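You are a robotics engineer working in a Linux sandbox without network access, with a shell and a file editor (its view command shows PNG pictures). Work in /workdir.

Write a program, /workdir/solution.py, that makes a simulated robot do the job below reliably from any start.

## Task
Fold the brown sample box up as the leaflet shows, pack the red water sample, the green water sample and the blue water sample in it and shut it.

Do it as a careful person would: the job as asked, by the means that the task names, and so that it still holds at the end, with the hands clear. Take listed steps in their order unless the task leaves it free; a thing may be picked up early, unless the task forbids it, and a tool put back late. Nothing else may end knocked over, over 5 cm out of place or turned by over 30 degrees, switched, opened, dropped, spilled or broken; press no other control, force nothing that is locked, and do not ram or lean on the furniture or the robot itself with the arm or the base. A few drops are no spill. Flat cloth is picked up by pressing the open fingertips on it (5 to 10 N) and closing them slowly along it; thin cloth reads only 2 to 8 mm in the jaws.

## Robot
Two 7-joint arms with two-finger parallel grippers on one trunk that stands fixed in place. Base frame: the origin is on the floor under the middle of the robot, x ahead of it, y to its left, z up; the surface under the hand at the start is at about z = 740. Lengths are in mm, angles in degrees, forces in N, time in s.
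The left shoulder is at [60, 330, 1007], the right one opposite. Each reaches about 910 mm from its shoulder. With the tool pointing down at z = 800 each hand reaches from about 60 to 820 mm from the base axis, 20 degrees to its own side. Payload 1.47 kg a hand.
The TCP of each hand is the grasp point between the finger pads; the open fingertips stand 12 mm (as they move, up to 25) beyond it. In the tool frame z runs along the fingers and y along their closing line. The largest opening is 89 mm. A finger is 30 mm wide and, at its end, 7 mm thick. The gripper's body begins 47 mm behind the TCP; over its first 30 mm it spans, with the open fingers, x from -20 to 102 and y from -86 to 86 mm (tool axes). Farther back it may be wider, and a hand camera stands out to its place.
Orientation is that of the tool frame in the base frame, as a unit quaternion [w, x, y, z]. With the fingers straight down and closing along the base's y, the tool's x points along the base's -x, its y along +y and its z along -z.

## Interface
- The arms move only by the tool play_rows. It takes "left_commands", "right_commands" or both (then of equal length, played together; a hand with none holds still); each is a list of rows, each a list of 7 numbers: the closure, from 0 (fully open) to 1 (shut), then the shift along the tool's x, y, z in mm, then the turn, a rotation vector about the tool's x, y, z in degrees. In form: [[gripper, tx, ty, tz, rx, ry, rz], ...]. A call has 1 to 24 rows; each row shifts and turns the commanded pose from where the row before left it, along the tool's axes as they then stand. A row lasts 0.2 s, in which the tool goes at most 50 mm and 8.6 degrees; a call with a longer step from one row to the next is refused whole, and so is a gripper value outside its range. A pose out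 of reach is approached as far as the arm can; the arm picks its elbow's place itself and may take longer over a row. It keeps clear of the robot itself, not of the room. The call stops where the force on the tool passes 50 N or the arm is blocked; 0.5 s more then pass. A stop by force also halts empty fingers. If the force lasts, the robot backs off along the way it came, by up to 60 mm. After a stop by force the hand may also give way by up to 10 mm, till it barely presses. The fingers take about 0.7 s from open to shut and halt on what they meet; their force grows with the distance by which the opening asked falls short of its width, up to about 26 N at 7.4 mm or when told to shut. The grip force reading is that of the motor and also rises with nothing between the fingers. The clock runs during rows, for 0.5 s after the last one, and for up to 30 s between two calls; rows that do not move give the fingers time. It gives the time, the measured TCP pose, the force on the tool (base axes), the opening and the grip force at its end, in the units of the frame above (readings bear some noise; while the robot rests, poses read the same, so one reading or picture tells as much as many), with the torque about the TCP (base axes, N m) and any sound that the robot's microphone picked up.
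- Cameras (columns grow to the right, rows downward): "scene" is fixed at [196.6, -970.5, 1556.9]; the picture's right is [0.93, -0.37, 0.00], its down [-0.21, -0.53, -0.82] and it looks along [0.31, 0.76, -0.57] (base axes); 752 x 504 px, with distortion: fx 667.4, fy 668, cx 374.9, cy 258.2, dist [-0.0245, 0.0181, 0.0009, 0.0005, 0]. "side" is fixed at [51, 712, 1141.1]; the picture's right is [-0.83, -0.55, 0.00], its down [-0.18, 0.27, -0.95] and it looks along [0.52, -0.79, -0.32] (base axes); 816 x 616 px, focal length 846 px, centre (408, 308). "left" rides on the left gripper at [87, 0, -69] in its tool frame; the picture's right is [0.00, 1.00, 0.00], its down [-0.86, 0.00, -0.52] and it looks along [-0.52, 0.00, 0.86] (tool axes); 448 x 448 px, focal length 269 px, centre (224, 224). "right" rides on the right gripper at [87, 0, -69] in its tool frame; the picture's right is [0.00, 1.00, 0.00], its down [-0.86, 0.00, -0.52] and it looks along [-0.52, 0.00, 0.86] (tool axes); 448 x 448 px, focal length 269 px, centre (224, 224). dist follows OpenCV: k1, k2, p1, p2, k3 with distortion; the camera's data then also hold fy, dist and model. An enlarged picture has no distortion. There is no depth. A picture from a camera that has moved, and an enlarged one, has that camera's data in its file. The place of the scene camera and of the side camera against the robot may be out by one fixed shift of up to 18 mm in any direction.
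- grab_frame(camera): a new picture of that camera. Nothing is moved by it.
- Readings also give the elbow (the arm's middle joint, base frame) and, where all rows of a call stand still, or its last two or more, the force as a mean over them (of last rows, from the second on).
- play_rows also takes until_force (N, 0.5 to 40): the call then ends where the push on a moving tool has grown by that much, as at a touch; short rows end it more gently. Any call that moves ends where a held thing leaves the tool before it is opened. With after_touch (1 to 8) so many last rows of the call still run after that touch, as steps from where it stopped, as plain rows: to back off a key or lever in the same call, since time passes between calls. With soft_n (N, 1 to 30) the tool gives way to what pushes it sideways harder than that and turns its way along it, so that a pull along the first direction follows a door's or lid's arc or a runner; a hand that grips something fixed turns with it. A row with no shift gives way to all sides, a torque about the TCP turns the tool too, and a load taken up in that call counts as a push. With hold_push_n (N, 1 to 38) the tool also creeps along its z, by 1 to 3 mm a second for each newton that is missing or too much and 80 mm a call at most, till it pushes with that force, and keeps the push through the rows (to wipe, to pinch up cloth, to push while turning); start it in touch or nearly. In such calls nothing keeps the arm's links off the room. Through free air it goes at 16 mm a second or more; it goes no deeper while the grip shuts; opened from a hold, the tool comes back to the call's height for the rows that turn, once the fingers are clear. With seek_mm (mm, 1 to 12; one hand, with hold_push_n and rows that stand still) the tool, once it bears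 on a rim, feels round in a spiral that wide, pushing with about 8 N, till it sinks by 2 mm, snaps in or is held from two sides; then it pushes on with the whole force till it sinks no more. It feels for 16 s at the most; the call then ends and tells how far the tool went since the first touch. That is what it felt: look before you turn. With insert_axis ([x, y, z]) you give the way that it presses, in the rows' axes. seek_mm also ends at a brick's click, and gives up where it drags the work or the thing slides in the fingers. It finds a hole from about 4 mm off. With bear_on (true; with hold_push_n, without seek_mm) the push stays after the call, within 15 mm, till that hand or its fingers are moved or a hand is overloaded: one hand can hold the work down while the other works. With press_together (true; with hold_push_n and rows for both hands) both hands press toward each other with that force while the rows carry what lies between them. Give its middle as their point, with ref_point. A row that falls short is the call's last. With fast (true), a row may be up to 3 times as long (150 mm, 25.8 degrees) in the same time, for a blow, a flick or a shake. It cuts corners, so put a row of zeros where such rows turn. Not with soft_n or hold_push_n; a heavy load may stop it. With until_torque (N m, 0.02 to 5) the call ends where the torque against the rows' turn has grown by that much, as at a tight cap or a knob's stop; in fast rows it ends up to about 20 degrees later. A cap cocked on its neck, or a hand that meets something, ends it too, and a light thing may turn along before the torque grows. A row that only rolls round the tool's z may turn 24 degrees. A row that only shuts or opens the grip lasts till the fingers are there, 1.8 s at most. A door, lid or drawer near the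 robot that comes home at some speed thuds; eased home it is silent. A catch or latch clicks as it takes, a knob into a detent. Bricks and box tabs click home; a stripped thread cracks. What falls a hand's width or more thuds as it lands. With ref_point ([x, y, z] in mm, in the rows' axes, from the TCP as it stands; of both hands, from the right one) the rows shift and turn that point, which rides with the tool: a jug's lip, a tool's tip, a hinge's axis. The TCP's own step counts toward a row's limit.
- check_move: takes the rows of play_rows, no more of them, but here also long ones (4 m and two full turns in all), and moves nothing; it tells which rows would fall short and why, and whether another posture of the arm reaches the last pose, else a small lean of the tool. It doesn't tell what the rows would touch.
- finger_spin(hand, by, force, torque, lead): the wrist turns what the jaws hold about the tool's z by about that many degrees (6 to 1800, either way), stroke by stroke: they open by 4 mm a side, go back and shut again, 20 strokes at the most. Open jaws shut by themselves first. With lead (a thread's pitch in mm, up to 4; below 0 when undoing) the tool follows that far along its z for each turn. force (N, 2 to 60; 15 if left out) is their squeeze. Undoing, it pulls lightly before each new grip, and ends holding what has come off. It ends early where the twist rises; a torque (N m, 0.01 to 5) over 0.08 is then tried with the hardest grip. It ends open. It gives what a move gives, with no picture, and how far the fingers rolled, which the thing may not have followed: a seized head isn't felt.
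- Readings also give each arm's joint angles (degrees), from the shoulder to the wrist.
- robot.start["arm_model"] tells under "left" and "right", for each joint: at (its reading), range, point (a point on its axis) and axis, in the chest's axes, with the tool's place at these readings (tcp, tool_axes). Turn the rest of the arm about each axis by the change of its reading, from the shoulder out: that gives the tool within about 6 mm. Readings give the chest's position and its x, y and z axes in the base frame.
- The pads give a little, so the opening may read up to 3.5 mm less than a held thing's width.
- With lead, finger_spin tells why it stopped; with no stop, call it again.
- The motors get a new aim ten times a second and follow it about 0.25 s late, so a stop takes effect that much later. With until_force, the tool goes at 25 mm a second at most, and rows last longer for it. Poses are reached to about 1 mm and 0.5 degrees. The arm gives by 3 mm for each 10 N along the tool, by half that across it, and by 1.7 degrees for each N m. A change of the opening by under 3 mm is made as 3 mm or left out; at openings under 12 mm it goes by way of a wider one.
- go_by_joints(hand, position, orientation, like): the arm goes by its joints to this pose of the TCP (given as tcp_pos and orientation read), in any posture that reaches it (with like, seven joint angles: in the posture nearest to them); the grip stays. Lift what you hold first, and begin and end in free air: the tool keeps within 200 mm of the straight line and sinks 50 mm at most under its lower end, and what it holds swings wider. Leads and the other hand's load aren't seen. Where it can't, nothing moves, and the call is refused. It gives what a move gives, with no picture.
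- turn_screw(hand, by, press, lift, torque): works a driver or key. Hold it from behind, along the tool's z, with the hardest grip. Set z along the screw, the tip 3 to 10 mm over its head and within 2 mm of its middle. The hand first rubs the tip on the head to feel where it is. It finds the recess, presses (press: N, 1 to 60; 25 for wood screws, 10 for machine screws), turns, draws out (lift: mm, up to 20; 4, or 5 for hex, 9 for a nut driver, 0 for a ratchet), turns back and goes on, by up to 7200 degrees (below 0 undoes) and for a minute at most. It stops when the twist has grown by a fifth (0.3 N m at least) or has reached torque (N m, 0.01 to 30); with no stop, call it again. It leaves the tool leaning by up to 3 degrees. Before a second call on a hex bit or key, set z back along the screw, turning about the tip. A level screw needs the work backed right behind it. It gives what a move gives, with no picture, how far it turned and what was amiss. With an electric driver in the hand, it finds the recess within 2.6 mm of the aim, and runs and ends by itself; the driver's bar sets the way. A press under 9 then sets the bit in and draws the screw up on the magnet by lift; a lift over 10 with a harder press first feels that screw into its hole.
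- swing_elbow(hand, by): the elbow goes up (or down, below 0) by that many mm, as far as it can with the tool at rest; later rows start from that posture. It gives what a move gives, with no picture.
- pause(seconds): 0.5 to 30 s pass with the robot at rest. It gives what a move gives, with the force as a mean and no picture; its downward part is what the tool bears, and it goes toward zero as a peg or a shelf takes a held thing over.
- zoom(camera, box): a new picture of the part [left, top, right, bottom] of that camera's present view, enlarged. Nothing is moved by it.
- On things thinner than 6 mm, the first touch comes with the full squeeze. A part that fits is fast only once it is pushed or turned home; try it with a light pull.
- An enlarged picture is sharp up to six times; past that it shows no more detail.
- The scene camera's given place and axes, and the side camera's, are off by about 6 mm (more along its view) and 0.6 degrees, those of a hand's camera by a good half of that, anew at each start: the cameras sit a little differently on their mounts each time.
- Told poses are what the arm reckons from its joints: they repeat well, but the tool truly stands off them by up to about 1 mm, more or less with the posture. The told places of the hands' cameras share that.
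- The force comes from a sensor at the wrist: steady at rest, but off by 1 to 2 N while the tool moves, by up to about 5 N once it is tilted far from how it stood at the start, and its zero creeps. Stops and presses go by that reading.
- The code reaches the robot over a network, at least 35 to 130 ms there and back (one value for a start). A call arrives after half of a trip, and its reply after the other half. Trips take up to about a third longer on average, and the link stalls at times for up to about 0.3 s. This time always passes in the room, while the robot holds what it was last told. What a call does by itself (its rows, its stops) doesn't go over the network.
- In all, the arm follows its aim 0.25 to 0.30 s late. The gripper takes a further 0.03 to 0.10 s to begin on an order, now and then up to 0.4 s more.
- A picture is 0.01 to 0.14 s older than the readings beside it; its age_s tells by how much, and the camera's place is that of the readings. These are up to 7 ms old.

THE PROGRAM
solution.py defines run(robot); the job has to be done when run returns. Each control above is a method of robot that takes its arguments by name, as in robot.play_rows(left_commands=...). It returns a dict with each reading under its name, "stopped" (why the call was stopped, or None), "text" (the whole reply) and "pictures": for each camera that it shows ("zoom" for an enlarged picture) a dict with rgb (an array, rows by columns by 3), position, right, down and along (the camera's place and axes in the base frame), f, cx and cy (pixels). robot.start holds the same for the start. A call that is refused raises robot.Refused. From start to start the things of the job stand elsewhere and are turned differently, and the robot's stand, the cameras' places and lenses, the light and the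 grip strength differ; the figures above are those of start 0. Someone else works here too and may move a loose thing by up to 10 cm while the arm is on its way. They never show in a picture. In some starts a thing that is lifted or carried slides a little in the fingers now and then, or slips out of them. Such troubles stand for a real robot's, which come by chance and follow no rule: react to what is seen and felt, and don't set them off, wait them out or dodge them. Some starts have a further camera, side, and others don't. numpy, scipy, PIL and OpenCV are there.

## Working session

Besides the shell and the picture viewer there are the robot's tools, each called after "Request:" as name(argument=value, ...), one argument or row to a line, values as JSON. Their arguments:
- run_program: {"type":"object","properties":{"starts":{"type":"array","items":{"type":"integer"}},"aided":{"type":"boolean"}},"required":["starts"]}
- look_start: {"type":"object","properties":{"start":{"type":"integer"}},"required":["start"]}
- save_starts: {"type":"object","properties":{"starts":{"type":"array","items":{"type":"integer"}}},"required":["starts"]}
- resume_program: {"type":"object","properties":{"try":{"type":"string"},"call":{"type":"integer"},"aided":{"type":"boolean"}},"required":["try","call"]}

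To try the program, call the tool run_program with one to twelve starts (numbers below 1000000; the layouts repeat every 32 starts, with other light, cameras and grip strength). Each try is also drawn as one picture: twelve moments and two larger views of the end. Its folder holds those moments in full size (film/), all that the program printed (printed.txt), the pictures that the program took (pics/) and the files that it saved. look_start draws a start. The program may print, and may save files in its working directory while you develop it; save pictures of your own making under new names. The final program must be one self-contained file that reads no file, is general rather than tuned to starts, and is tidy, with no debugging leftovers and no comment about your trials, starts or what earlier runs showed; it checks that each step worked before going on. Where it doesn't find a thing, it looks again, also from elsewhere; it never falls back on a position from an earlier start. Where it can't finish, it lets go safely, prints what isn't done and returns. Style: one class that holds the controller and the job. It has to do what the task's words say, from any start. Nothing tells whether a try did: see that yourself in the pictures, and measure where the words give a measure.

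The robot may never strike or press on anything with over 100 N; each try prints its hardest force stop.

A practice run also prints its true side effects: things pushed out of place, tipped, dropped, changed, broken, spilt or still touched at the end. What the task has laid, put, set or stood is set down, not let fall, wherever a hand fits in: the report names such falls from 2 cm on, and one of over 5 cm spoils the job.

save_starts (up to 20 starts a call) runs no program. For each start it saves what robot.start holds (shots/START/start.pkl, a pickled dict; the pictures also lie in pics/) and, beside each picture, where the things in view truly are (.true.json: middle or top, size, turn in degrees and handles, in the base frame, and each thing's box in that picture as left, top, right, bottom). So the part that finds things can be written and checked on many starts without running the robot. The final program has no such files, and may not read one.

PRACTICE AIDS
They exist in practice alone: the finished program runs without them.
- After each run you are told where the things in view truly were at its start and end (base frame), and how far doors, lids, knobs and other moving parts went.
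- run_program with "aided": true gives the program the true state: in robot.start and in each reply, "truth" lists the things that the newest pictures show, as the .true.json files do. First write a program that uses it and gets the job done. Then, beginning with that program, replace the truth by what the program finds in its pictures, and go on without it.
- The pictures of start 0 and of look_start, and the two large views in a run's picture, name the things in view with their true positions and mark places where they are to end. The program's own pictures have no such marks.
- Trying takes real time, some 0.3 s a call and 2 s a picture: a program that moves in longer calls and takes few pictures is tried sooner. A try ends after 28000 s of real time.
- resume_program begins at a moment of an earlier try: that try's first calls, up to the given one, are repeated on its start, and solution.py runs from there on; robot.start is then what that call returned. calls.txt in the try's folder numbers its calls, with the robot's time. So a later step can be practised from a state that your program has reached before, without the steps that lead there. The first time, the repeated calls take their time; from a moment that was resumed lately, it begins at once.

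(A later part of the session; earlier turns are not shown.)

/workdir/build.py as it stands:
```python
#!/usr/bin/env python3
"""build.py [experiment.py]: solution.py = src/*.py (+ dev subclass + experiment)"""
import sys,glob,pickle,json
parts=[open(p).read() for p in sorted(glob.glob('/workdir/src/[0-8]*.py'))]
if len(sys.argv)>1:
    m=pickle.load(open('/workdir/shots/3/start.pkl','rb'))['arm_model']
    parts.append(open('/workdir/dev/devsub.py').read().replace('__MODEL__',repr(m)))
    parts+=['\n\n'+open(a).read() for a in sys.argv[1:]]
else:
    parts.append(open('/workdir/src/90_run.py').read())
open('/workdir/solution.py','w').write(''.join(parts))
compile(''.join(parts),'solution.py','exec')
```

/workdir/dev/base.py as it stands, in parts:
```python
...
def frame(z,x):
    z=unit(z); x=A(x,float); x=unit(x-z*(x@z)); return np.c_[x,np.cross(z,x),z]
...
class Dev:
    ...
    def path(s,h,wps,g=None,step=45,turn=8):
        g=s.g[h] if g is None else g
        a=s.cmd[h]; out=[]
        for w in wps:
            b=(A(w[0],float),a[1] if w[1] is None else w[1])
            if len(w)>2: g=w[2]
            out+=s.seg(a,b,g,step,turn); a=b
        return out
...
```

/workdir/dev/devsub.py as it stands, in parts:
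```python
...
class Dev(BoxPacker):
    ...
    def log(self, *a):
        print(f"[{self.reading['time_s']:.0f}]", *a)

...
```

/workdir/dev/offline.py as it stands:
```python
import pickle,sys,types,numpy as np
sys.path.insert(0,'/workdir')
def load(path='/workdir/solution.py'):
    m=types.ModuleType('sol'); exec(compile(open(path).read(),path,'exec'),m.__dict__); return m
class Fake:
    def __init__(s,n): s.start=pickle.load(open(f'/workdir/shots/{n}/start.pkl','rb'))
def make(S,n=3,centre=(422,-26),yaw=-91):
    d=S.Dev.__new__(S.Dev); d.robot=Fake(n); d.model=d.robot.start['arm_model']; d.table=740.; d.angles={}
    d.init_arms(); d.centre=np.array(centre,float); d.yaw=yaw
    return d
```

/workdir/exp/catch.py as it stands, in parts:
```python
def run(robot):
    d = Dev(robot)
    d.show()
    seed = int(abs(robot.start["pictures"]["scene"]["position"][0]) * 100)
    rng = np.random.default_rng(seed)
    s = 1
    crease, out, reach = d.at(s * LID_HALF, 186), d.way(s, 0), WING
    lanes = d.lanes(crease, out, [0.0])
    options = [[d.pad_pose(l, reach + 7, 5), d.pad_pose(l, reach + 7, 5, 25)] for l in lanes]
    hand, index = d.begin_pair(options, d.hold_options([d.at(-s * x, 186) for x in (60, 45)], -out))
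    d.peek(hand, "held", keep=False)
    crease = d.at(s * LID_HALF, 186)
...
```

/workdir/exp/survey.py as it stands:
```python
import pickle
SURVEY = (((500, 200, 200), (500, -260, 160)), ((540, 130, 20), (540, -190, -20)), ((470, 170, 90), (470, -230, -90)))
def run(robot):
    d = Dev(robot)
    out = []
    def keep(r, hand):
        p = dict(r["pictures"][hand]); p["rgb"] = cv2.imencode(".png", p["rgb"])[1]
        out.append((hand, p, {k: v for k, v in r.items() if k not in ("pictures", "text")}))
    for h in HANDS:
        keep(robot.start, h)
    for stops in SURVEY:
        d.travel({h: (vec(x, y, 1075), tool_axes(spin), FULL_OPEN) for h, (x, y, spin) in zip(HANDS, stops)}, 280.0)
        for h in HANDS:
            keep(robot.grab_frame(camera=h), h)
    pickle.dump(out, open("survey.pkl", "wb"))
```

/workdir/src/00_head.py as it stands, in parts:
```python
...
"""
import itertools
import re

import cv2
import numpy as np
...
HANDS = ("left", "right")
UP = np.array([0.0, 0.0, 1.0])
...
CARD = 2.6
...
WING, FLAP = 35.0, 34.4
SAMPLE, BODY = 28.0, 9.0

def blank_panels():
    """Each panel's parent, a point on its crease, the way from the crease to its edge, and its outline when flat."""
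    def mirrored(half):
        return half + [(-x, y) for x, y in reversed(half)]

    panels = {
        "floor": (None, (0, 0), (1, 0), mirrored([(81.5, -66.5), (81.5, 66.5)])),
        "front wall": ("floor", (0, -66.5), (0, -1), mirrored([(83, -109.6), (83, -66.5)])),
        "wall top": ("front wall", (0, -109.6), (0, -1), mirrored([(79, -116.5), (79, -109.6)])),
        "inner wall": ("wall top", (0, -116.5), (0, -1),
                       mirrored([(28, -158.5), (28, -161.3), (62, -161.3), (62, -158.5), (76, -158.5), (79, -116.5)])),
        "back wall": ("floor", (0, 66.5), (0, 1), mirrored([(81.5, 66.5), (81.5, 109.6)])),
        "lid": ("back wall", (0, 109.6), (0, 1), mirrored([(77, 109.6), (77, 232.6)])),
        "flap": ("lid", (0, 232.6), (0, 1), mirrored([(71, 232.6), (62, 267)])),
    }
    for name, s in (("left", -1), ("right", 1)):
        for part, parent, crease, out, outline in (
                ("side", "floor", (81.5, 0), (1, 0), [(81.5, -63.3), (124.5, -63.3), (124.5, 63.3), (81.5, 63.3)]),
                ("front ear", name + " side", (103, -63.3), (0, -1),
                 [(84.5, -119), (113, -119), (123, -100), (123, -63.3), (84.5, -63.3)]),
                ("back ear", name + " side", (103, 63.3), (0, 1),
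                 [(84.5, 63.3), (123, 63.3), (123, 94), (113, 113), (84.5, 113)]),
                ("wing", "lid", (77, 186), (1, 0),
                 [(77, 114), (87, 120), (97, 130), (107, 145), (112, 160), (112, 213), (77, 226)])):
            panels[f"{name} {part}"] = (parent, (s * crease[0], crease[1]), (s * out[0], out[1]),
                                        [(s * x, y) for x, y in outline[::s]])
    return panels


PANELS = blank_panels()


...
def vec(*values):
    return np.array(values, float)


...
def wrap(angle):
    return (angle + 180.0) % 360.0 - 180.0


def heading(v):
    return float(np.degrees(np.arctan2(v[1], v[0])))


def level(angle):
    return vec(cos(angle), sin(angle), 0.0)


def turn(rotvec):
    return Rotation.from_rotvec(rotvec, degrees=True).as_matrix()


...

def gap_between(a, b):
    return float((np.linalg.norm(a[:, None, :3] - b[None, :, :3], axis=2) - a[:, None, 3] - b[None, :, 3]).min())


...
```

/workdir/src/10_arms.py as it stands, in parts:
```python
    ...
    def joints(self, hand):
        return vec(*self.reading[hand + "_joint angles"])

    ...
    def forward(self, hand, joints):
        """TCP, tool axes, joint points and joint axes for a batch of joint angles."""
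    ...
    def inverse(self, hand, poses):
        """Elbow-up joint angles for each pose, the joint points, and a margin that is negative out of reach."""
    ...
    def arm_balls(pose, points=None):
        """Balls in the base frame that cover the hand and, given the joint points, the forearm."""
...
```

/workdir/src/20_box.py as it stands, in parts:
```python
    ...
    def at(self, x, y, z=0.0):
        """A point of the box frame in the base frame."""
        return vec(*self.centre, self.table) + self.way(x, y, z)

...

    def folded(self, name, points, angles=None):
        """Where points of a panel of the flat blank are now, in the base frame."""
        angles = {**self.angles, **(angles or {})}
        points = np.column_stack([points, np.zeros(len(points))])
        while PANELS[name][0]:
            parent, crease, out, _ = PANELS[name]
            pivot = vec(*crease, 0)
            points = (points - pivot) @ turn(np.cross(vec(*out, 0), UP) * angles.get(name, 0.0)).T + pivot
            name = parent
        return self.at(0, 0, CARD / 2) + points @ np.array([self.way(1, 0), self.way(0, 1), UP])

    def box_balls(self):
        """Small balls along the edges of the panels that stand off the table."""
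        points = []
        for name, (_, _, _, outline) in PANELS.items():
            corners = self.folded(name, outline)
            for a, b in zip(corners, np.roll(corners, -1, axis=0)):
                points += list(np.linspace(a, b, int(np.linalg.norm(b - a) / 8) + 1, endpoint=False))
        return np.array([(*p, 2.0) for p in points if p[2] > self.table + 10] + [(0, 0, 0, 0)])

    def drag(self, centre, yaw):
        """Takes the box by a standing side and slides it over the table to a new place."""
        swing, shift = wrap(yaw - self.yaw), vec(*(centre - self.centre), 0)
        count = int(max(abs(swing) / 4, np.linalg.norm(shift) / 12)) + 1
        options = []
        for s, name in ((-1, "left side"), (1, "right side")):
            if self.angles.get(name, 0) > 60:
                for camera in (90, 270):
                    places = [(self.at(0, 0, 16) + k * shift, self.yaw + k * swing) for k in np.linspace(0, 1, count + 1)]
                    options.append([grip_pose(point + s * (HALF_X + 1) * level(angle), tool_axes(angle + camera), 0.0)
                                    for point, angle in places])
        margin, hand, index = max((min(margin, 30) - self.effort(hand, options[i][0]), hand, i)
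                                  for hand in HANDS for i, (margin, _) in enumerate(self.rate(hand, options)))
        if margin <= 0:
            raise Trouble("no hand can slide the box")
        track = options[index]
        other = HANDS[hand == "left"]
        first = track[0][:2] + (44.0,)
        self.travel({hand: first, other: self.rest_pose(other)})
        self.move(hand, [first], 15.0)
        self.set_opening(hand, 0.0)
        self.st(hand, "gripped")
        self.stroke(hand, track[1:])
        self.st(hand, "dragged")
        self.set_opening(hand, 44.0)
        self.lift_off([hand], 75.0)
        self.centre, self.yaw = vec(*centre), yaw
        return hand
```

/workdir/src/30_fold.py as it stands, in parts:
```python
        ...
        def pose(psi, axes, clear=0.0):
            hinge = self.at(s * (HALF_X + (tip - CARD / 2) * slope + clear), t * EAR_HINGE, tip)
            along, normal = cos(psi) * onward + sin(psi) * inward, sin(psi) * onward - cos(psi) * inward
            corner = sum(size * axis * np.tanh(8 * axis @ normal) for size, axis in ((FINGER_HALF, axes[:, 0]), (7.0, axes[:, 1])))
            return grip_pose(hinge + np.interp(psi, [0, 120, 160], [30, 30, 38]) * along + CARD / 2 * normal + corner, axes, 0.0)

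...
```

View /tmp/m.png

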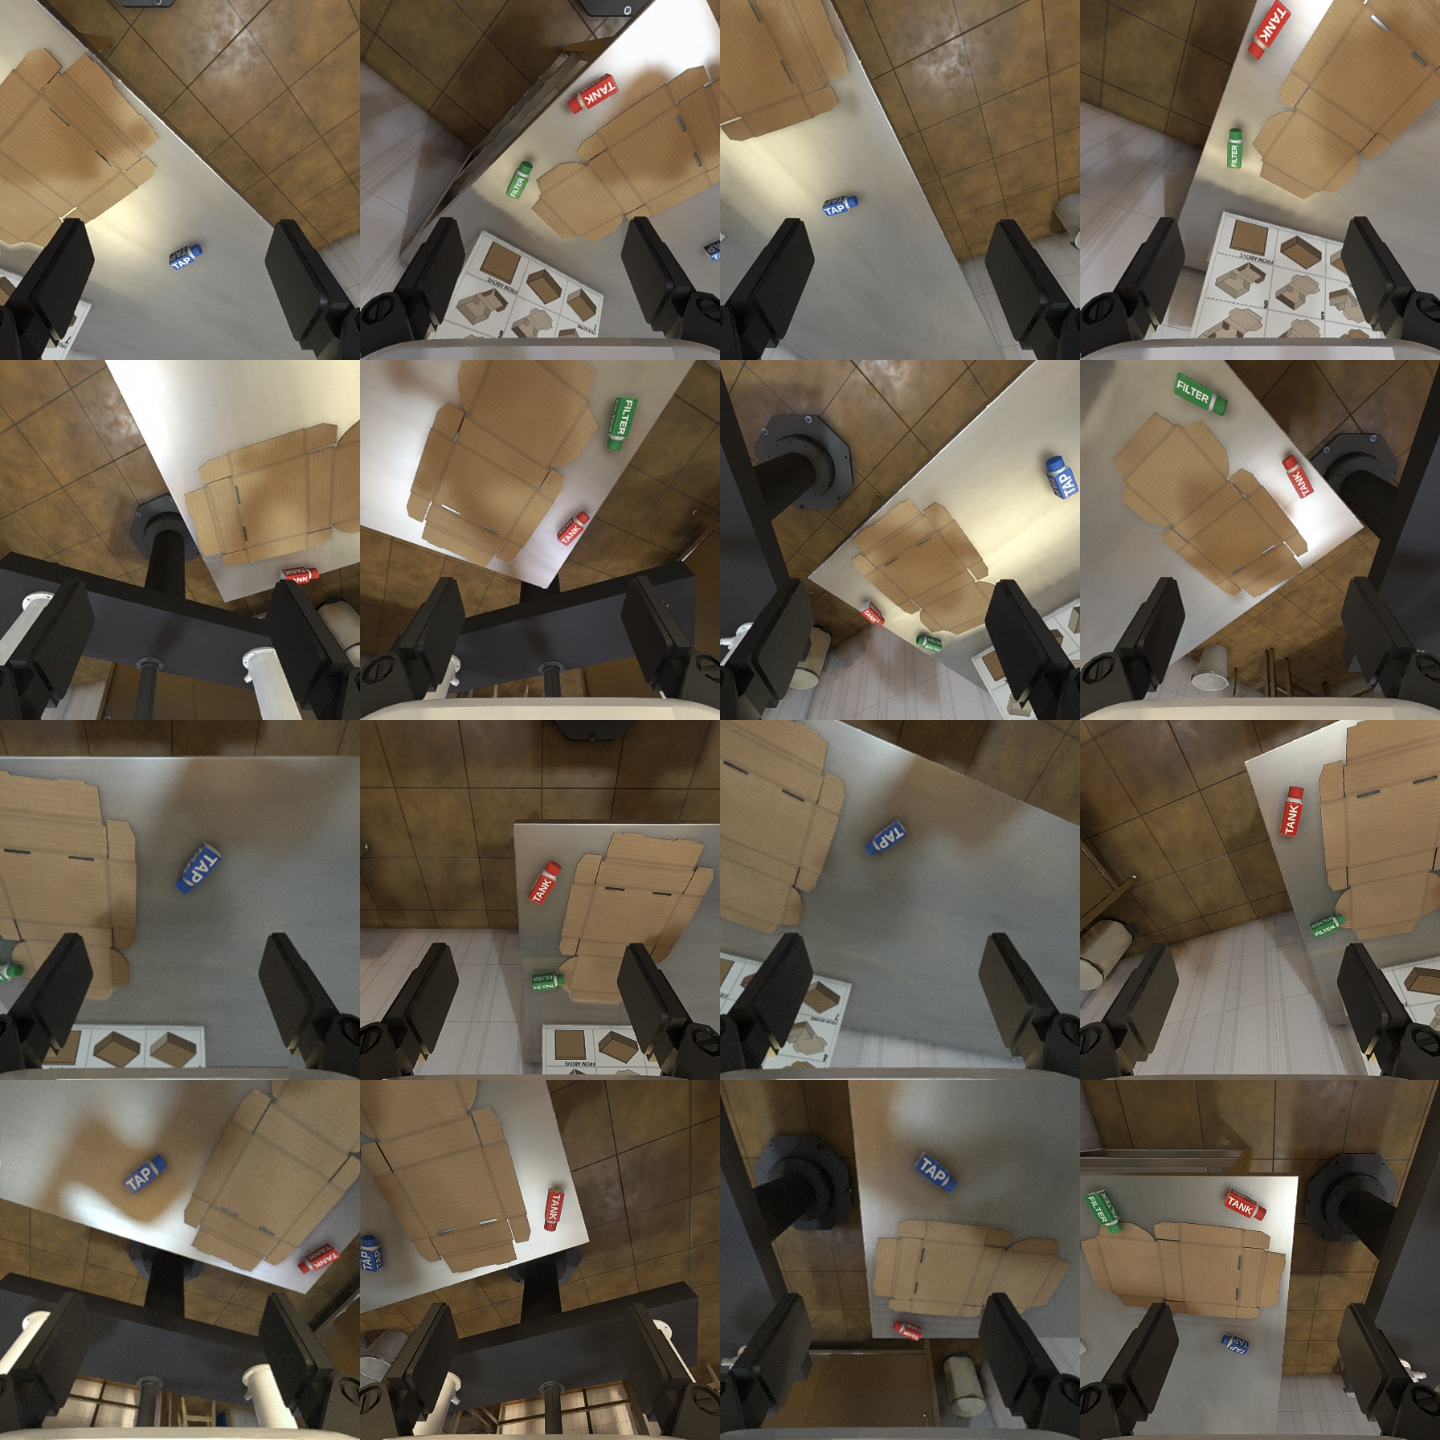

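```bash
cd /workdir; python3 - <<'E'
s=open('src/00_head.py').read()
s=s.replace("import itertools\nimport re\n","import itertools\nimport re\nfrom types import SimpleNamespace\n")
s=s.replace('''PANELS = blank_panels()
''','''def rim_points(panels):
    """Points along the outlines of the flat panels: the panel's number, the point and the way the outline runs."""
    rows = []
    for number, (_, _, _, outline) in enumerate(panels.values()):
        corners = np.array(outline, float)
        for a, b in zip(corners, np.roll(corners, -1, axis=0)):
            length = np.linalg.norm(b - a)
            count = int(length / 6)
            rows += [(number, *(a + (b - a) * (k + 0.5) / count), 0, *(b - a) / length, 0) for k in range(count)]
    rows = np.array(rows)
    return rows[:, 0].astype(int), rows[:, 1:4], rows[:, 4:7]


PANELS = blank_panels()
NAMES = list(PANELS)
RIM_PANEL, RIM_POINT, RIM_WAY = rim_points(PANELS)
CELL = 4.0
MAP = np.stack(np.meshgrid(np.arange(120, 1040, CELL), np.arange(-600, 600, CELL)), -1)
''')
s=s.replace('''def gap_between(a, b):''','''def pick(image, pixels):
    """The image's values at fractional (column, row) places; zero outside it."""
    return ndimage.map_coordinates(image, [pixels[..., 1], pixels[..., 0]], order=1)


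def slope_of(image):
    return np.stack(np.gradient(image)[::-1], -1)


def gap_between(a, b):''')
open('src/00_head.py','w').write(s)

s=open('src/20_box.py').read()
a=s.index("    def folded(self"); b=s.index("    def box_balls")
s=s[:a]+'''    def frames(self, angles=None):
        """For each panel, the rotation and shift that take it from the flat blank to its place in the base frame."""
        angles = {**self.angles, **(angles or {})}
        bends = turn([vec(out[1], -out[0], 0) * angles.get(name, 0.0) for name, (_, _, out, _) in PANELS.items()])
        frames = {None: (turn(self.yaw * UP), self.at(0, 0, CARD / 2))}
        for (name, (parent, crease, _, _)), bend in zip(PANELS.items(), bends):
            (rotation, shift), pivot = frames[parent], vec(*crease, 0)
            frames[name] = rotation @ bend, shift + rotation @ (pivot - bend @ pivot)
        return np.array([frames[name][0] for name in PANELS]), np.array([frames[name][1] for name in PANELS])

    def placed(self, panels, points, angles=None):
        """Where points of the numbered panels of the flat blank are now."""
        rotations, shifts = self.frames(angles)
        return np.einsum("nij,...nj->...ni", rotations[panels], points) + shifts[panels]

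    def folded(self, name, x, y, angles=None):
        return self.placed([NAMES.index(name)], vec(x, y, 0)[None], angles)[0]

'''+'''    def box_balls(self):
        """Small balls along the edges of the panels that stand off the table."""
        points = self.placed(RIM_PANEL, RIM_POINT)
        points = np.vstack([points[points[:, 2] > self.table + 10], vec(0, 0, 0)])
        return np.column_stack([points, np.full(len(points), 2.0)])

'''+s[s.index("    def drag"):]
open('src/20_box.py','w').write(s)
import re
s=open('src/40_pack.py').read()
s=re.sub(r'self\.folded\(([^\[]+), \[\((.+?), ([^,()]+)\)\], (.+?)\)\[0\]', r'self.folded(\1, \2, \3, \4)', s)
open('src/40_pack.py','w').write(s)
E
grep -n "folded(" src/*.py
cat > src/25_see.py <<'E'

    # ---- Seeing, with the cameras on the hands. ----

    def view(self, hand, picture=None):
        """A picture, prepared for measuring; `clear` marks where the robot itself is not in the way."""
        picture = picture or self.robot.grab_frame(camera=hand)["pictures"][hand]
        logs = np.log(cv2.GaussianBlur(picture["rgb"].astype(np.float32), (0, 0), 0.7) + 10)
        view = SimpleNamespace(hand=hand, logs=logs, light=logs.mean(2), warmth=logs[..., 0] - logs[..., 2],
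                               position=vec(*picture["position"]), f=picture["f"], middle=vec(picture["cx"], picture["cy"]) - 0.5,
                               axes=np.column_stack([picture[axis] for axis in ("right", "down", "along")]))
        view.clear = np.zeros_like(view.light)
        view.clear[3:-35, 3:-3] = 1
        for side in HANDS:
            balls = self.arm_balls(self.pose(side), None if side == hand else self.forward(side, self.joints(side)[None])[2][0])
            for pixel, depth, radius in zip(self.project(view, balls[:, :3]), (balls[:, :3] - view.position) @ view.axes[:, 2], balls[:, 3]):
                if depth > 1.6 * radius + 20:
                    cv2.circle(view.clear, tuple(int(v) for v in pixel), int(view.f * (radius + 3) / (depth - 0.3 * radius)), 0, -1)
        return view

    def project(self, view, points):
        mount = self.mounts[view.hand]
        local = ((points - view.position) @ view.axes - mount[:3]) @ turn(mount[3:])
        return view.middle + view.f * local[..., :2] / np.maximum(local[..., 2:], 1.0)

    def from_above(self, view, image, height=0.0):
        """The image laid out on the level plane `height` over the table, cell by cell of the map."""
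        return pick(image, self.project(view, np.dstack([MAP, np.full(MAP.shape[:2], self.table + height)])))

    def shape_in(self, view, angles=None):
        """The part of the picture that the box covers."""
        rotations, shifts = self.frames(angles)
        mask = np.zeros(view.light.shape, np.uint8)
        for rotation, shift, (_, _, _, outline) in zip(rotations, shifts, PANELS.values()):
            for z in (-1.0, 1.0):
                corners = self.project(view, np.array([(x, y, z) for x, y in outline]) @ rotation.T + shift)
                cv2.fillPoly(mask, [np.clip(corners * 16, -1e6, 1e6).astype(np.int32)], 1, shift=4)
        return mask.astype(np.float32)

    def contour(self, view):
        """The box's outline against its surroundings: panel numbers, flat points, pixels and outward directions."""
        faces = RIM_POINT + np.multiply.outer((-CARD / 2, CARD / 2), UP)[:, None]
        low, high, ahead = self.project(view, self.placed(RIM_PANEL, np.array([*faces, faces[0] + RIM_WAY])))
        across = (ahead - low)[:, ::-1] * (1, -1)
        across /= np.linalg.norm(across, axis=1, keepdims=True) + 1e-9
        mask, found = self.shape_in(view), []
        for outward in (across, -across):
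            upper = (np.sum((high - low) * outward, 1) > 0)[:, None]
            pixels = np.where(upper, high, low)
            good = (pick(mask, pixels + 2 * outward) + pick(mask, pixels + 5 * outward) < 0.2) & (pick(mask, pixels - 2 * outward) > 0.5)
            good &= pick(view.clear, pixels + 4 * outward) * pick(view.clear, pixels - 4 * outward) > 0.9
            found.append((RIM_PANEL[good], np.where(upper, faces[1], faces[0])[good], pixels[good], outward[good]))
        return [np.concatenate(parts) for parts in zip(*found)]

    @staticmethod
    def edge_near(view, pixels, outward, reach):
        """How far out from each pixel the card ends, and how plainly."""
        offsets = np.arange(-reach - 1.5, reach + 1.6, 0.5)
        lines = pixels[:, None] + offsets[None, :, None] * outward[:, None]
        aside = outward[:, None, ::-1] * (1, -1)
        warmth, light = (sum(pick(image, lines + k * aside) for k in (-1, 0, 1)) / 3 for image in (view.warmth, view.light))
        steps = warmth[:, :-4] - warmth[:, 4:] + LIGHTW * np.abs(light[:, :-4] - light[:, 4:])
        best, rows = 1 + np.argmax(steps[:, 1:-1], 1), np.arange(len(pixels))
        before, peak, after = (steps[rows, best + k] for k in (-1, 0, 1))
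        fine = np.clip(0.5 * (after - before) / np.maximum(2 * peak - before - after, 1e-6), -1, 1)
        return offsets[best + 2] + 0.5 * fine, peak

    def fit_box(self, views, loose=(), calibrate=False):
        """Moves the model of the box onto its outline in the views; returns the share of the outline that is confirmed.

        The `loose` creases may bend too. To `calibrate` is to fit the cameras' mounts and the table's height as well."""
        def adopt(values):
            self.centre, self.yaw = values[:2], values[2]
            self.angles.update(zip(loose, values[3:]))
            if calibrate:
                self.table, self.mounts = values[-13], dict(zip(HANDS, values[-12:].reshape(2, 6)))

        def misfit(values):
            adopt(values)
            errors = [weights * np.sum((self.project(view, self.placed(panels, points)) - targets) * outward, 1)
                      for view, panels, points, targets, outward, weights in matches]
            return np.concatenate(errors + [(values - first) / spread])

        first = vec(*self.centre, self.yaw, *(self.angles.get(name, 0.0) for name in loose))
        spread = vec(10, 10, 3, *[4] * len(loose))
        if calibrate:
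            first = np.concatenate([first, [self.table], *self.mounts.values()])
            spread = np.concatenate([spread, [0.5], *[(2, 2, 2, 0.25, 0.25, 0.25)] * 2])
        values = first
        for reach in (9, 5, 3):
            matches = []
            for view in views:
                panels, points, pixels, outward = self.contour(view)
                offsets, strength = self.edge_near(view, pixels, outward, reach)
                matches.append((view, panels, points, pixels + offsets[:, None] * outward, outward, np.clip(strength / 0.2, 0, 1)))
            values = optimize.least_squares(misfit, values, loss="soft_l1" if reach > 5 else "cauchy", f_scale=0.7,
                                            x_scale=spread, max_nfev=8, diff_step=None).x
            adopt(values)
        return self.agreement(views)

    def agreement(self, views):
        """The share of the expected outline that the views show, in the direction in which it is least."""
        hits, total = np.zeros(2), np.full(2, 6.0)
        for view in views:
            panels, points, pixels, outward = self.contour(view)
            offsets, strength = self.edge_near(view, pixels, outward, 5)
            spots = self.placed(panels, points)
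            for k, way in enumerate((self.way(1, 0), self.way(0, 1))):
                shift = self.project(view, spots + way) - pixels
                share = np.sum(shift * outward, 1) ** 2 / (np.sum(shift ** 2, 1) + 1e-9)
                hits[k] += share @ ((np.abs(offsets) < 2) & (strength > 0.05))
                total[k] += share.sum()
        return float((hits / total).min())

    def search_box(self, views, turns):
        """Tries the box's outline at every place of the map, turned by each of `turns`, and adopts the best."""
        slopes = []
        for view in views:
            slope = slope_of(cv2.GaussianBlur(self.from_above(view, view.warmth), (0, 0), 0.8))
            slope *= (cv2.erode(self.from_above(view, view.clear), np.ones((5, 5))) > 0.9)[..., None]
            slopes.append(cv2.GaussianBlur(slope / (np.linalg.norm(slope, axis=2, keepdims=True) + 0.02), (0, 0), 1.0))
        best, half = (-np.inf,), 85
        for self.yaw in self.yaw + np.asarray(turns):
            score = 0
            for view, slope in zip(views, slopes):
                rays = self.placed(RIM_PANEL, RIM_POINT) - view.position
                spots = view.position[:2] + rays[:, :2] * (self.table - view.position[2]) / rays[:, 2:] - self.centre
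                shape = np.zeros((2 * half + 1,) * 2, np.float32)
                for number in range(len(PANELS)):
                    cv2.fillPoly(shape, [((spots[RIM_PANEL == number] / CELL + half) * 16).astype(np.int32)], 1, shift=4)
                rim = slope_of(cv2.morphologyEx(shape, cv2.MORPH_CLOSE, np.ones((3, 3))))
                score = score + sum(cv2.filter2D(slope[..., k], -1, rim[..., k], borderType=cv2.BORDER_CONSTANT) for k in (0, 1))
            cell = np.unravel_index(np.argmax(score), score.shape)
            best = max(best, (score[cell], *MAP[cell], wrap(self.yaw)))
        self.centre, self.yaw = vec(*best[1:3]), best[3]
E
cat > dev/see.py <<'E'
import sys,pickle,glob,time; sys.path.insert(0,'/workdir/dev'); sys.path.insert(0,'/workdir')
import offline, truth, numpy as np, cv2
STARTS=(0,4,7,12,19,20,23,24,31)
PIV={'right side':(81.5,0),'left side':(-81.5,0),'front wall':(0,-66.5),'back wall':(0,66.5),'wall top':(0,-109.6),'inner wall':(0,-116.5),'lid':(0,109.6),'lid flap':(0,232.6)}
def true_pose(th):
    A=[(0,0)];B=[th['brown sample box']['centre'][:2]]
    for k,p in PIV.items():
        t=th.get('brown sample box '+k)
        if t: A.append(p);B.append(t['pivot'][:2])
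    a=np.array(A)@[1,1j]; b=np.array(B)@[1,1j]
    r=np.sum((b-b.mean())*np.conj(a-a.mean())); r/=abs(r); c=b.mean()-r*a.mean()
    return np.array([c.real,c.imag]),np.degrees(np.angle(r))
def hand_pose(S,p,opening=88.9):
    C=np.column_stack([p['right'],p['down'],p['along']]); T=np.array([[0,-0.856,-0.517],[1,0,0],[0,-0.517,0.856]])
    R=C@np.linalg.inv(T); return np.array(p['position'])-R@[87,0,-69],R,opening
def fresh(S,s):
    d=offline.make(S,s,(500,0),0); d.mounts={h:np.zeros(6) for h in S.HANDS}; return d
def survey(S,s):
    d=fresh(S,s); data=pickle.load(open(f'/workdir/runs/049_start{s}/survey.pkl','rb')); views=[]; th=truth.load(s)[1]
    for k,(h,p,r) in enumerate(data):
        poses={hh:hand_pose(S,pp) for hh,pp,_ in data[k//2*2:k//2*2+2]}
        d.pose=lambda hh:poses[hh]; d.joints=lambda hh:d.inverse(hh,[poses[hh]])[0][0]
        p=dict(p); p['rgb']=cv2.imdecode(p['rgb'],1); v=d.view(h,p); v.rgb=p['rgb']; views.append(v)
        t=r.get('truth') or []; t=t.get('things',[]) if isinstance(t,dict) else t
        th.update({x['name']:x for x in t})
    del d.pose,d.joints
    return d,views,th
def overlay(d,v,scale=2,reach=3):
    im=cv2.resize((v.rgb*(0.6+0.4*v.clear[...,None])).astype(np.uint8),None,fx=scale,fy=scale,interpolation=cv2.INTER_CUBIC)[...,::-1].copy()
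    _,_,px,out=d.contour(v); off,st=d.edge_near(v,px,out,5)
    for p,o,s in zip(px,off,st):
        cv2.circle(im,tuple(int(round(x)) for x in (p+0.5)*scale-0.5),1,(0,255,0) if abs(o)<2 and s>0.05 else (0,0,255),-1)
    return im
E
cat > /tmp/t.py <<'E'
import sys; sys.path.insert(0,'/workdir/dev')
from see import *
S=offline.load(); S.LIGHTW=float(sys.argv[1])
for s in STARTS:
    d,views,th=survey(S,s); c,y=true_pose(th); t=time.time()
    if len(sys.argv)>2: d.search_box(views,np.arange(0,360,4))
    else: d.centre,d.yaw=c+[3,-3],y+1.5
    e0=d.centre-c,S.wrap(d.yaw-y); t1=time.time()
    q=d.fit_box(views,calibrate=True)
    out=f"{s} search {e0[0]} {e0[1]:.1f} {t1-t:.1f}s fit {d.centre-c} {S.wrap(d.yaw-y):.2f} q {q:.2f} z {d.table:.1f} {time.time()-t1:.1f}s"
    errs=[]
    for v in views:
        d.centre,d.yaw=c.copy(),y; q=d.fit_box([v]); errs.append(np.linalg.norm(d.centre-c))
    print(out,np.array(errs), d.mounts['left'])
E
python3 build.py exp/survey.py; python3 /tmp/t.py 0.3 s
```

```text
src/20_box.py:26:    def folded(self, name, x, y, angles=None):
src/40_pack.py:36:                point = self.folded("right wing" if s > 0 else "left wing", s * (LID_HALF + 13), 190, angles)
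src/40_pack.py:44:            corner = self.folded("lid", 0, FLAP_HINGE, {"back wall": back, "lid": lid})
src/40_pack.py:76:        hinge = self.folded("lid", 0, LID_HINGE, {"back wall": back})
src/40_pack.py:91:        point = self.folded("flap", 0, FLAP_HINGE + 22.0, {"back wall": 91.0, "lid": lid, "flap": flap})
0 search [-0.1  1.6] 1.1 6.6s fit [-1.7  0.6] 0.08 q 0.98 z 740.0 0.5s [1.8 1.8 1.9 2.4 1.4 1.6 1.6 2.1] [ 0.6 -2.2 -1.5 -0.2  0.  -0.2]
4 search [1.2 0.3] 1.5 8.9s fit [ 1.2 -1.4] -0.16 q 0.98 z 740.0 0.7s [1.7 1.4 2.4 1.6 2.1 2.1 2.3 1.5] [-0.2 -1.7 -0.2  0.2  0.3 -0.1]
7 search [-3.  -0.6] 1.8 8.4s fit [ 0.1 -0.1] 0.01 q 0.98 z 740.0 0.7s [0.3 0.1 0.3 0.2 0.2 0.3 0.1 0.7] [-0.2  3.2  5.3 -0.1  0.  -0.5]
12 search [1.1 0.7] 0.8 8.6s fit [0.1 0.2] -0.11 q 0.93 z 740.0 0.5s [0.3 0.1 0.6 0.8 0.5 0.3 0.6 0.3] [ 0.9  5.7  5.2 -0.1 -0.4 -0.1]
19 search [2.2 3. ] 0.9 8.3s fit [-0.5  0.2] 0.31 q 0.96 z 740.0 0.5s [0.4 0.9 0.6 0.9 0.7 0.6 0.9 0.4] [-1.3  0.8 -0.1 -0.1 -0.4 -0.2]
20 search [1.3 0.6] 1.2 7.9s fit [ 0.4 -0.2] -0.11 q 0.96 z 739.9 0.6s [0.7 0.4 0.2 0.8 0.2 0.7 0.6 0.6] [-1.9 -0.6 -1.7  0.   0.1  0. ]
23 search [-2.6 -2. ] 0.9 7.7s fit [-0.5  0.7] -0.11 q 0.90 z 740.0 0.6s [0.9 1.2 0.9 1.5 0.5 0.8 0.9 1.1] [-5.2  0.7  5.9  0.   0.2  0.4]
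24 search [-1.2  0.1] 1.7 7.7s fit [-0.8 -0.2] -0.09 q 0.98 z 740.1 0.6s [0.8 1.  1.  1.1 0.6 1.  1.2 0.5] [-1.   0.6  0.6  0.1 -0.  -0.1]
31 search [1.  0.2] 0.4 8.0s fit [1.1 0.2] 0.08 q 0.97 z 740.0 0.6s [1.2 0.9 0.9 1.2 1.5 1.6 0.6 1.3] [ 2.1  4.8  3.1 -0.2  0.1 -0. ]
```

```bash
cd /workdir; cat > /tmp/t.py <<'E'
import sys; sys.path.insert(0,'/workdir/dev')
from see import *
import collections
S=offline.load(); S.LIGHTW=0.3
res=collections.defaultdict(list)
for s in STARTS:
    d,views,th=survey(S,s); c,y=true_pose(th)
    d.centre,d.yaw=c.copy(),y; d.fit_box(views,calibrate=True)
    loc={k.replace('brown sample box ',''):np.round(((np.array(t['pivot'][:2])-c)@[1,1j])*np.exp(-1j*np.radians(y)),0) for k,t in th.items() if 'pivot' in t}
    print(s,th['brown sample box']['size'],[loc.get(k) for k in ('lid flap','lid','inner wall','right side')], (d.centre-c)@d.way(1,0)[:2], (d.centre-c)@d.way(0,1)[:2])
    for v in views:
        pn,pt,px,out=d.contour(v); off,st=d.edge_near(v,px,out,3)
        sc=np.linalg.norm(d.placed(pn,pt)-v.position,axis=1)/v.f
        for n,p,o,k,w in zip(pn,pt,off,sc,st):
            if w>0.1: res[(S.NAMES[n].replace('left ','').replace('right ',''),int(abs(p[0])//12*12),int(p[1]//12*12))].append(o*k)
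for k in sorted(res):
    if len(res[k])>40 and abs(np.median(res[k]))>0.6: print(k,len(res[k]),round(np.median(res[k]),1),end='; ')
print(np.median(np.concatenate(list(res.values()))))
E
python3 /tmp/t.py
```

```text
0 [163.0, 133.0, 3.0] [np.complex128(232j), np.complex128(-0+110j), None, np.complex128(81+0j)] 0.16000756045008835 1.758764720450406
4 [163.0, 133.0, 3.0] [None, None, np.complex128(-117j), np.complex128(82+0j)] -0.0941279081220199 1.8735491491909806
7 [163.0, 133.0, 3.0] [np.complex128(-0+233j), np.complex128(110j), np.complex128(-116j), np.complex128(82+0j)] 0.0019488842364839185 0.15003960749983616
12 [163.0, 133.0, 3.0] [np.complex128(232j), np.complex128(-0+109j), np.complex128(1-116j), np.complex128(81-0j)] -0.20903335551646435 -0.18818955328543172
19 [163.0, 133.0, 3.0] [np.complex128(233j), np.complex128(-0+110j), np.complex128(-116j), np.complex128(81+0j)] 0.36396957019349796 -0.39412905122756264
20 [163.0, 133.0, 3.0] [np.complex128(233j), np.complex128(-0+109j), np.complex128(-117j), np.complex128(81+0j)] 0.0865208580189189 -0.4048219544619365
23 [163.0, 133.0, 3.0] [np.complex128(232j), np.complex128(-0+109j), None, np.complex128(82+0j)] -0.6004929602639004 -0.577376410986483
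24 [163.0, 133.0, 3.0] [np.complex128(232j), np.complex128(110j), np.complex128(-0-116j), np.complex128(81+0j)] 0.7964435184451509 -0.33445490470475303
31 [163.0, 133.0, 3.0] [None, None, np.complex128(-0-117j), np.complex128(81+0j)] -0.3206140282485859 1.0715621192071716
('back ear', 120, 96) 116 -0.7; ('flap', 60, 228) 86 1.1; ('flap', 60, 252) 174 -0.7; ('front ear', 84, -120) 195 0.7; ('front ear', 96, -120) 96 0.7; ('lid', 72, 228) 167 0.7; ('wing', 84, 120) 193 1.5; ('wing', 96, 132) 333 1.0; ('wing', 108, 144) 105 1.1; -0.006363705912179052
```

```bash
cd /workdir; python3 - <<'E'
s=open('src/00_head.py').read()
s=s.replace("(87, 120), (97, 130), (107, 145), (112, 160)","(87, 118.5), (97, 128.5), (107.5, 144), (112, 160)")
s=s.replace("[(71, 232.6), (62, 267)]","[(72, 232.6), (61, 267)]").replace("[(84.5, -119), (113, -119),","[(84.5, -119.6), (113, -119.6),")
s=s.replace("SAMPLE, BODY = 28.0, 9.0","SAMPLE, SAMPLE_LENGTH = 28.0, 75.0\nSLOTS = {\"red\": -46.0, \"green\": 0.0, \"blue\": 46.0}")
open('src/00_head.py','w').write(s)
s=open('src/25_see.py').read().replace("LIGHTW","0.3").replace(", diff_step=None","")
s+='''
    def sight_sample(self, view, colour, floor=0.0):
        """(Doubt, centre, heading) of a sample that lies `floor` over the table, if the view shows the whole of it."""
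        red, green, blue = view.logs.transpose(2, 0, 1)
        tint = {"red": np.minimum(red - green - 0.6, red - green - 1.5 * (green - blue) - 0.2),
                "green": np.minimum(green - red - 0.2, green - blue - 0.1), "blue": np.minimum(blue - red - 0.4, blue - green - 0.2)}[colour]
        mask = cv2.morphologyEx((tint > 0).astype(np.uint8), cv2.MORPH_OPEN, np.ones((2, 2)))
        size = 3 + int(12 * view.f / (view.position[2] - self.table))
        labels, count = ndimage.label(cv2.dilate(mask, np.ones((size, size))))
        mount, sightings = self.mounts[view.hand], []
        for label in range(1, count + 1):
            pixels = np.argwhere((labels == label) & (mask > 0))[:, ::-1]
            if len(pixels) < 40 or np.mean(pick(view.clear, pixels + 0.0)) < 0.99:
                continue
            hull = cv2.convexHull(pixels.astype(np.float32))[:, 0]
            rays = np.column_stack([(hull - view.middle) / view.f, np.ones(len(hull))]) @ turn(mount[3:]).T @ view.axes.T
            eye = view.position + view.axes @ mount[:3]
            if rays[:, 2].max() > -0.3:
                continue
            low, high = ((eye + rays * (self.table + floor + z - eye[2]) / rays[:, 2:])[:, :2].astype(np.float32) for z in (5, SAMPLE - 3))
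            area, footprint = cv2.intersectConvexConvex(low, high)
            if area > 500:
                corners = cv2.boxPoints(cv2.minAreaRect(footprint))
                across, along = sorted((corners[1] - corners[0], corners[2] - corners[1]), key=np.linalg.norm)
                doubt = abs(np.linalg.norm(along) - SAMPLE_LENGTH + 3) + abs(np.linalg.norm(across) - SAMPLE)
                if doubt < 22:
                    sightings.append((doubt, tuple(corners.mean(0).astype(float)), heading(along)))
        return min(sightings, default=None)

    def find_borders(self, views):
        """Finds the straight edges round the box that all views agree on: those of the table, and the leaflet's foot."""
        maps = []
        for view in views:
            clear = cv2.erode(self.from_above(view, view.clear * (1 - self.shape_in(view))), np.ones((5, 5))) > 0.9
            light, warmth = (slope_of(self.from_above(view, cv2.GaussianBlur(image, (0, 0), 0.8))) for image in (view.light, view.warmth))
            slope = light + warmth * np.sign(np.sum(light * warmth, 2, keepdims=True))
            size = np.linalg.norm(slope, axis=2) * clear
            pale = cv2.dilate(self.from_above(view, view.light - 2 * np.abs(view.warmth)), np.ones((5, 5))) > 4.3
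            maps.append((MAP[size > 0.04] - self.centre, slope[size > 0.04], ((size > 0.12) & pale)[size > 0.04]))
        normals = np.array([level(angle)[:2] for angle in range(360)])
        self.borders, self.leaflet = [], None
        for _ in range(4):
            votes = np.zeros((len(maps), 360, 150))
            for vote, (spots, slopes, _) in zip(votes, maps):
                inside = np.all([(spots + self.centre) @ normal < limit - 14 for normal, limit in self.borders], 0) & np.ones(len(spots), bool)
                for row, normal in zip(vote, normals):
                    weights = np.abs(slopes[inside] @ normal) - 3 * np.abs(slopes[inside] @ (normal[::-1] * (1, -1)))
                    bins = np.clip(spots[inside] @ normal / CELL + 0.5, 0, 150).astype(int)
                    row[15:] = np.bincount(bins, np.clip(weights / 0.06, 0, 1), 151)[15:150]
            votes = ndimage.uniform_filter1d(votes, 3, axis=2) * CELL
            support = np.sum(votes - 1.5 * ndimage.uniform_filter1d(votes, 15, axis=2), 0) - votes.max(0) * 0.7
            angle, far = np.unravel_index(np.argmax(support), support.shape)
            normal = normals[angle]
            printed = sum(np.sum(marks & (np.abs(spots @ normal - far * CELL - 70) < 50)) for spots, _, marks in maps)
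            self.log("border", angle, far * CELL, round(support.max()), printed)
            if support.max() < 100:
                break
            self.borders.append((normal, far * CELL + normal @ self.centre))
'''
open('src/25_see.py','w').write(s)
E
python3 build.py exp/survey.py; cat > /tmp/t.py <<'E'
import sys; sys.path.insert(0,'/workdir/dev')
from see import *
S=offline.load(); ims=[]
for s in STARTS:
    d,views,th=survey(S,s); c,y=true_pose(th); L=[]
    d.log=lambda *a:L.append(tuple(int(x) for x in a[1:]))
    d.centre,d.yaw=c.copy(),y; d.fit_box(views,calibrate=True)
    t=time.time(); d.find_borders(views); print(s,L,round(time.time()-t,1))
    out=''
    for col in S.SLOTS:
        T=th[col+' water sample']; g=[d.sight_sample(v,col) for v in views]; g=sorted(x for x in g if x)
        out+=f" {col[0]} n={len(g)} "+(f"doubt {g[0][0]:.0f} e {np.linalg.norm(np.array(g[0][1])-T['centre'][:2]):.1f} {(g[0][2]-T['yaw']+90)%180-90:.0f} worst {max(np.linalg.norm(np.array(x[1])-T['centre'][:2]) for x in g):.0f};" if g else '')
    print('   ',out)
    st=np.array([np.where((d.from_above(v,v.clear)>0.9)[...,None],np.dstack([d.from_above(v,v.rgb[...,k].astype(float)) for k in (2,1,0)]),np.nan) for v in views])
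    im=np.nan_to_num(np.nanmedian(st,0)).astype(np.uint8).copy()
    for k,(n,l) in enumerate(d.borders):
        p=[((n*l+n[::-1]*(1,-1)*q)-S.MAP[0,0])/S.CELL for q in (-2000,2000)]
        cv2.line(im,*[tuple(int(x) for x in a) for a in p],[(0,0,255),(0,255,0),(255,0,0),(0,255,255)][k],1)
    ims.append(cv2.resize(np.rot90(im)[:,::-1],None,fx=1.6,fy=1.6))
cv2.imwrite('/tmp/m.png',np.vstack([np.hstack(ims[k:k+3]) for k in (0,3,6)]))
E
python3 -W ignore /tmp/t.py
```

```text
0 [(270, 288, 706, 276), (180, 412, 604, 33), (180, 328, 373, 98), (11, 204, 238, 2059)] 3.3
     r n=3 doubt 3 e 5.5 11 worst 6; g n=5 doubt 3 e 2.1 -0 worst 8; b n=3 doubt 3 e 1.0 -0 worst 4;
4 [(224, 240, 1060, 638), (135, 184, 1044, 110), (103, 64, 32, 1596)] 3.2
     r n=2 doubt 12 e 4.4 -1 worst 8; g n=6 doubt 5 e 4.3 0 worst 7; b n=1 doubt 15 e 9.2 6 worst 9;
7 [(135, 172, 1367, 494), (226, 224, 615, 378), (45, 300, 36, 903)] 2.6
     r n=5 doubt 4 e 2.4 1 worst 15; g n=5 doubt 2 e 7.0 -12 worst 7; b n=3 doubt 7 e 4.7 3 worst 12;
12 [(135, 168, 970, 441), (225, 304, 924, 335), (321, 356, 124, 1811), (321, 336, 58, 2040)] 3.0
     r n=4 doubt 2 e 3.5 -0 worst 5; g n=6 doubt 1 e 2.9 -0 worst 5; b n=4 doubt 2 e 2.3 -1 worst 4;
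19 [(135, 196, 1112, 474), (225, 292, 752, 132), (321, 360, 90, 1863)] 2.2
     r n=2 doubt 13 e 7.7 -6 worst 9; g n=6 doubt 4 e 3.2 0 worst 5; b n=2 doubt 7 e 3.6 1 worst 10;
20 [(135, 336, 1192, 519), (225, 196, 444, 222), (328, 192, 132, 1828), (325, 64, 85, 1142)] 2.7
     r n=3 doubt 4 e 5.0 -2 worst 7; g n=5 doubt 2 e 2.1 -1 worst 7; b n=3 doubt 1 e 2.8 -1 worst 6;
23 [(270, 224, 985, 475), (2, 340, 296, 2884), (180, 188, 184, 13), (180, 156, 211, 242)] 2.8
     r n=4 doubt 3 e 1.8 0 worst 16; g n=7 doubt 5 e 3.1 1 worst 8; b n=4 doubt 4 e 2.5 1 worst 4;
24 [(225, 204, 1074, 448), (135, 176, 1031, 395), (321, 344, 144, 1851), (321, 324, 94, 2121)] 2.9
     r n=5 doubt 2 e 4.7 -1 worst 12; g n=5 doubt 3 e 5.0 0 worst 8; b n=1 doubt 21 e 11.4 -1 worst 11;
31 [(180, 180, 1407, 187), (270, 216, 544, 206), (358, 384, 143, 870), (358, 364, 69, 1202)] 2.7
     r n=6 doubt 5 e 3.6 -0 worst 11; g n=3 doubt 5 e 3.4 -0 worst 4; b n=4 doubt 3 e 3.0 -0 worst 5;
```

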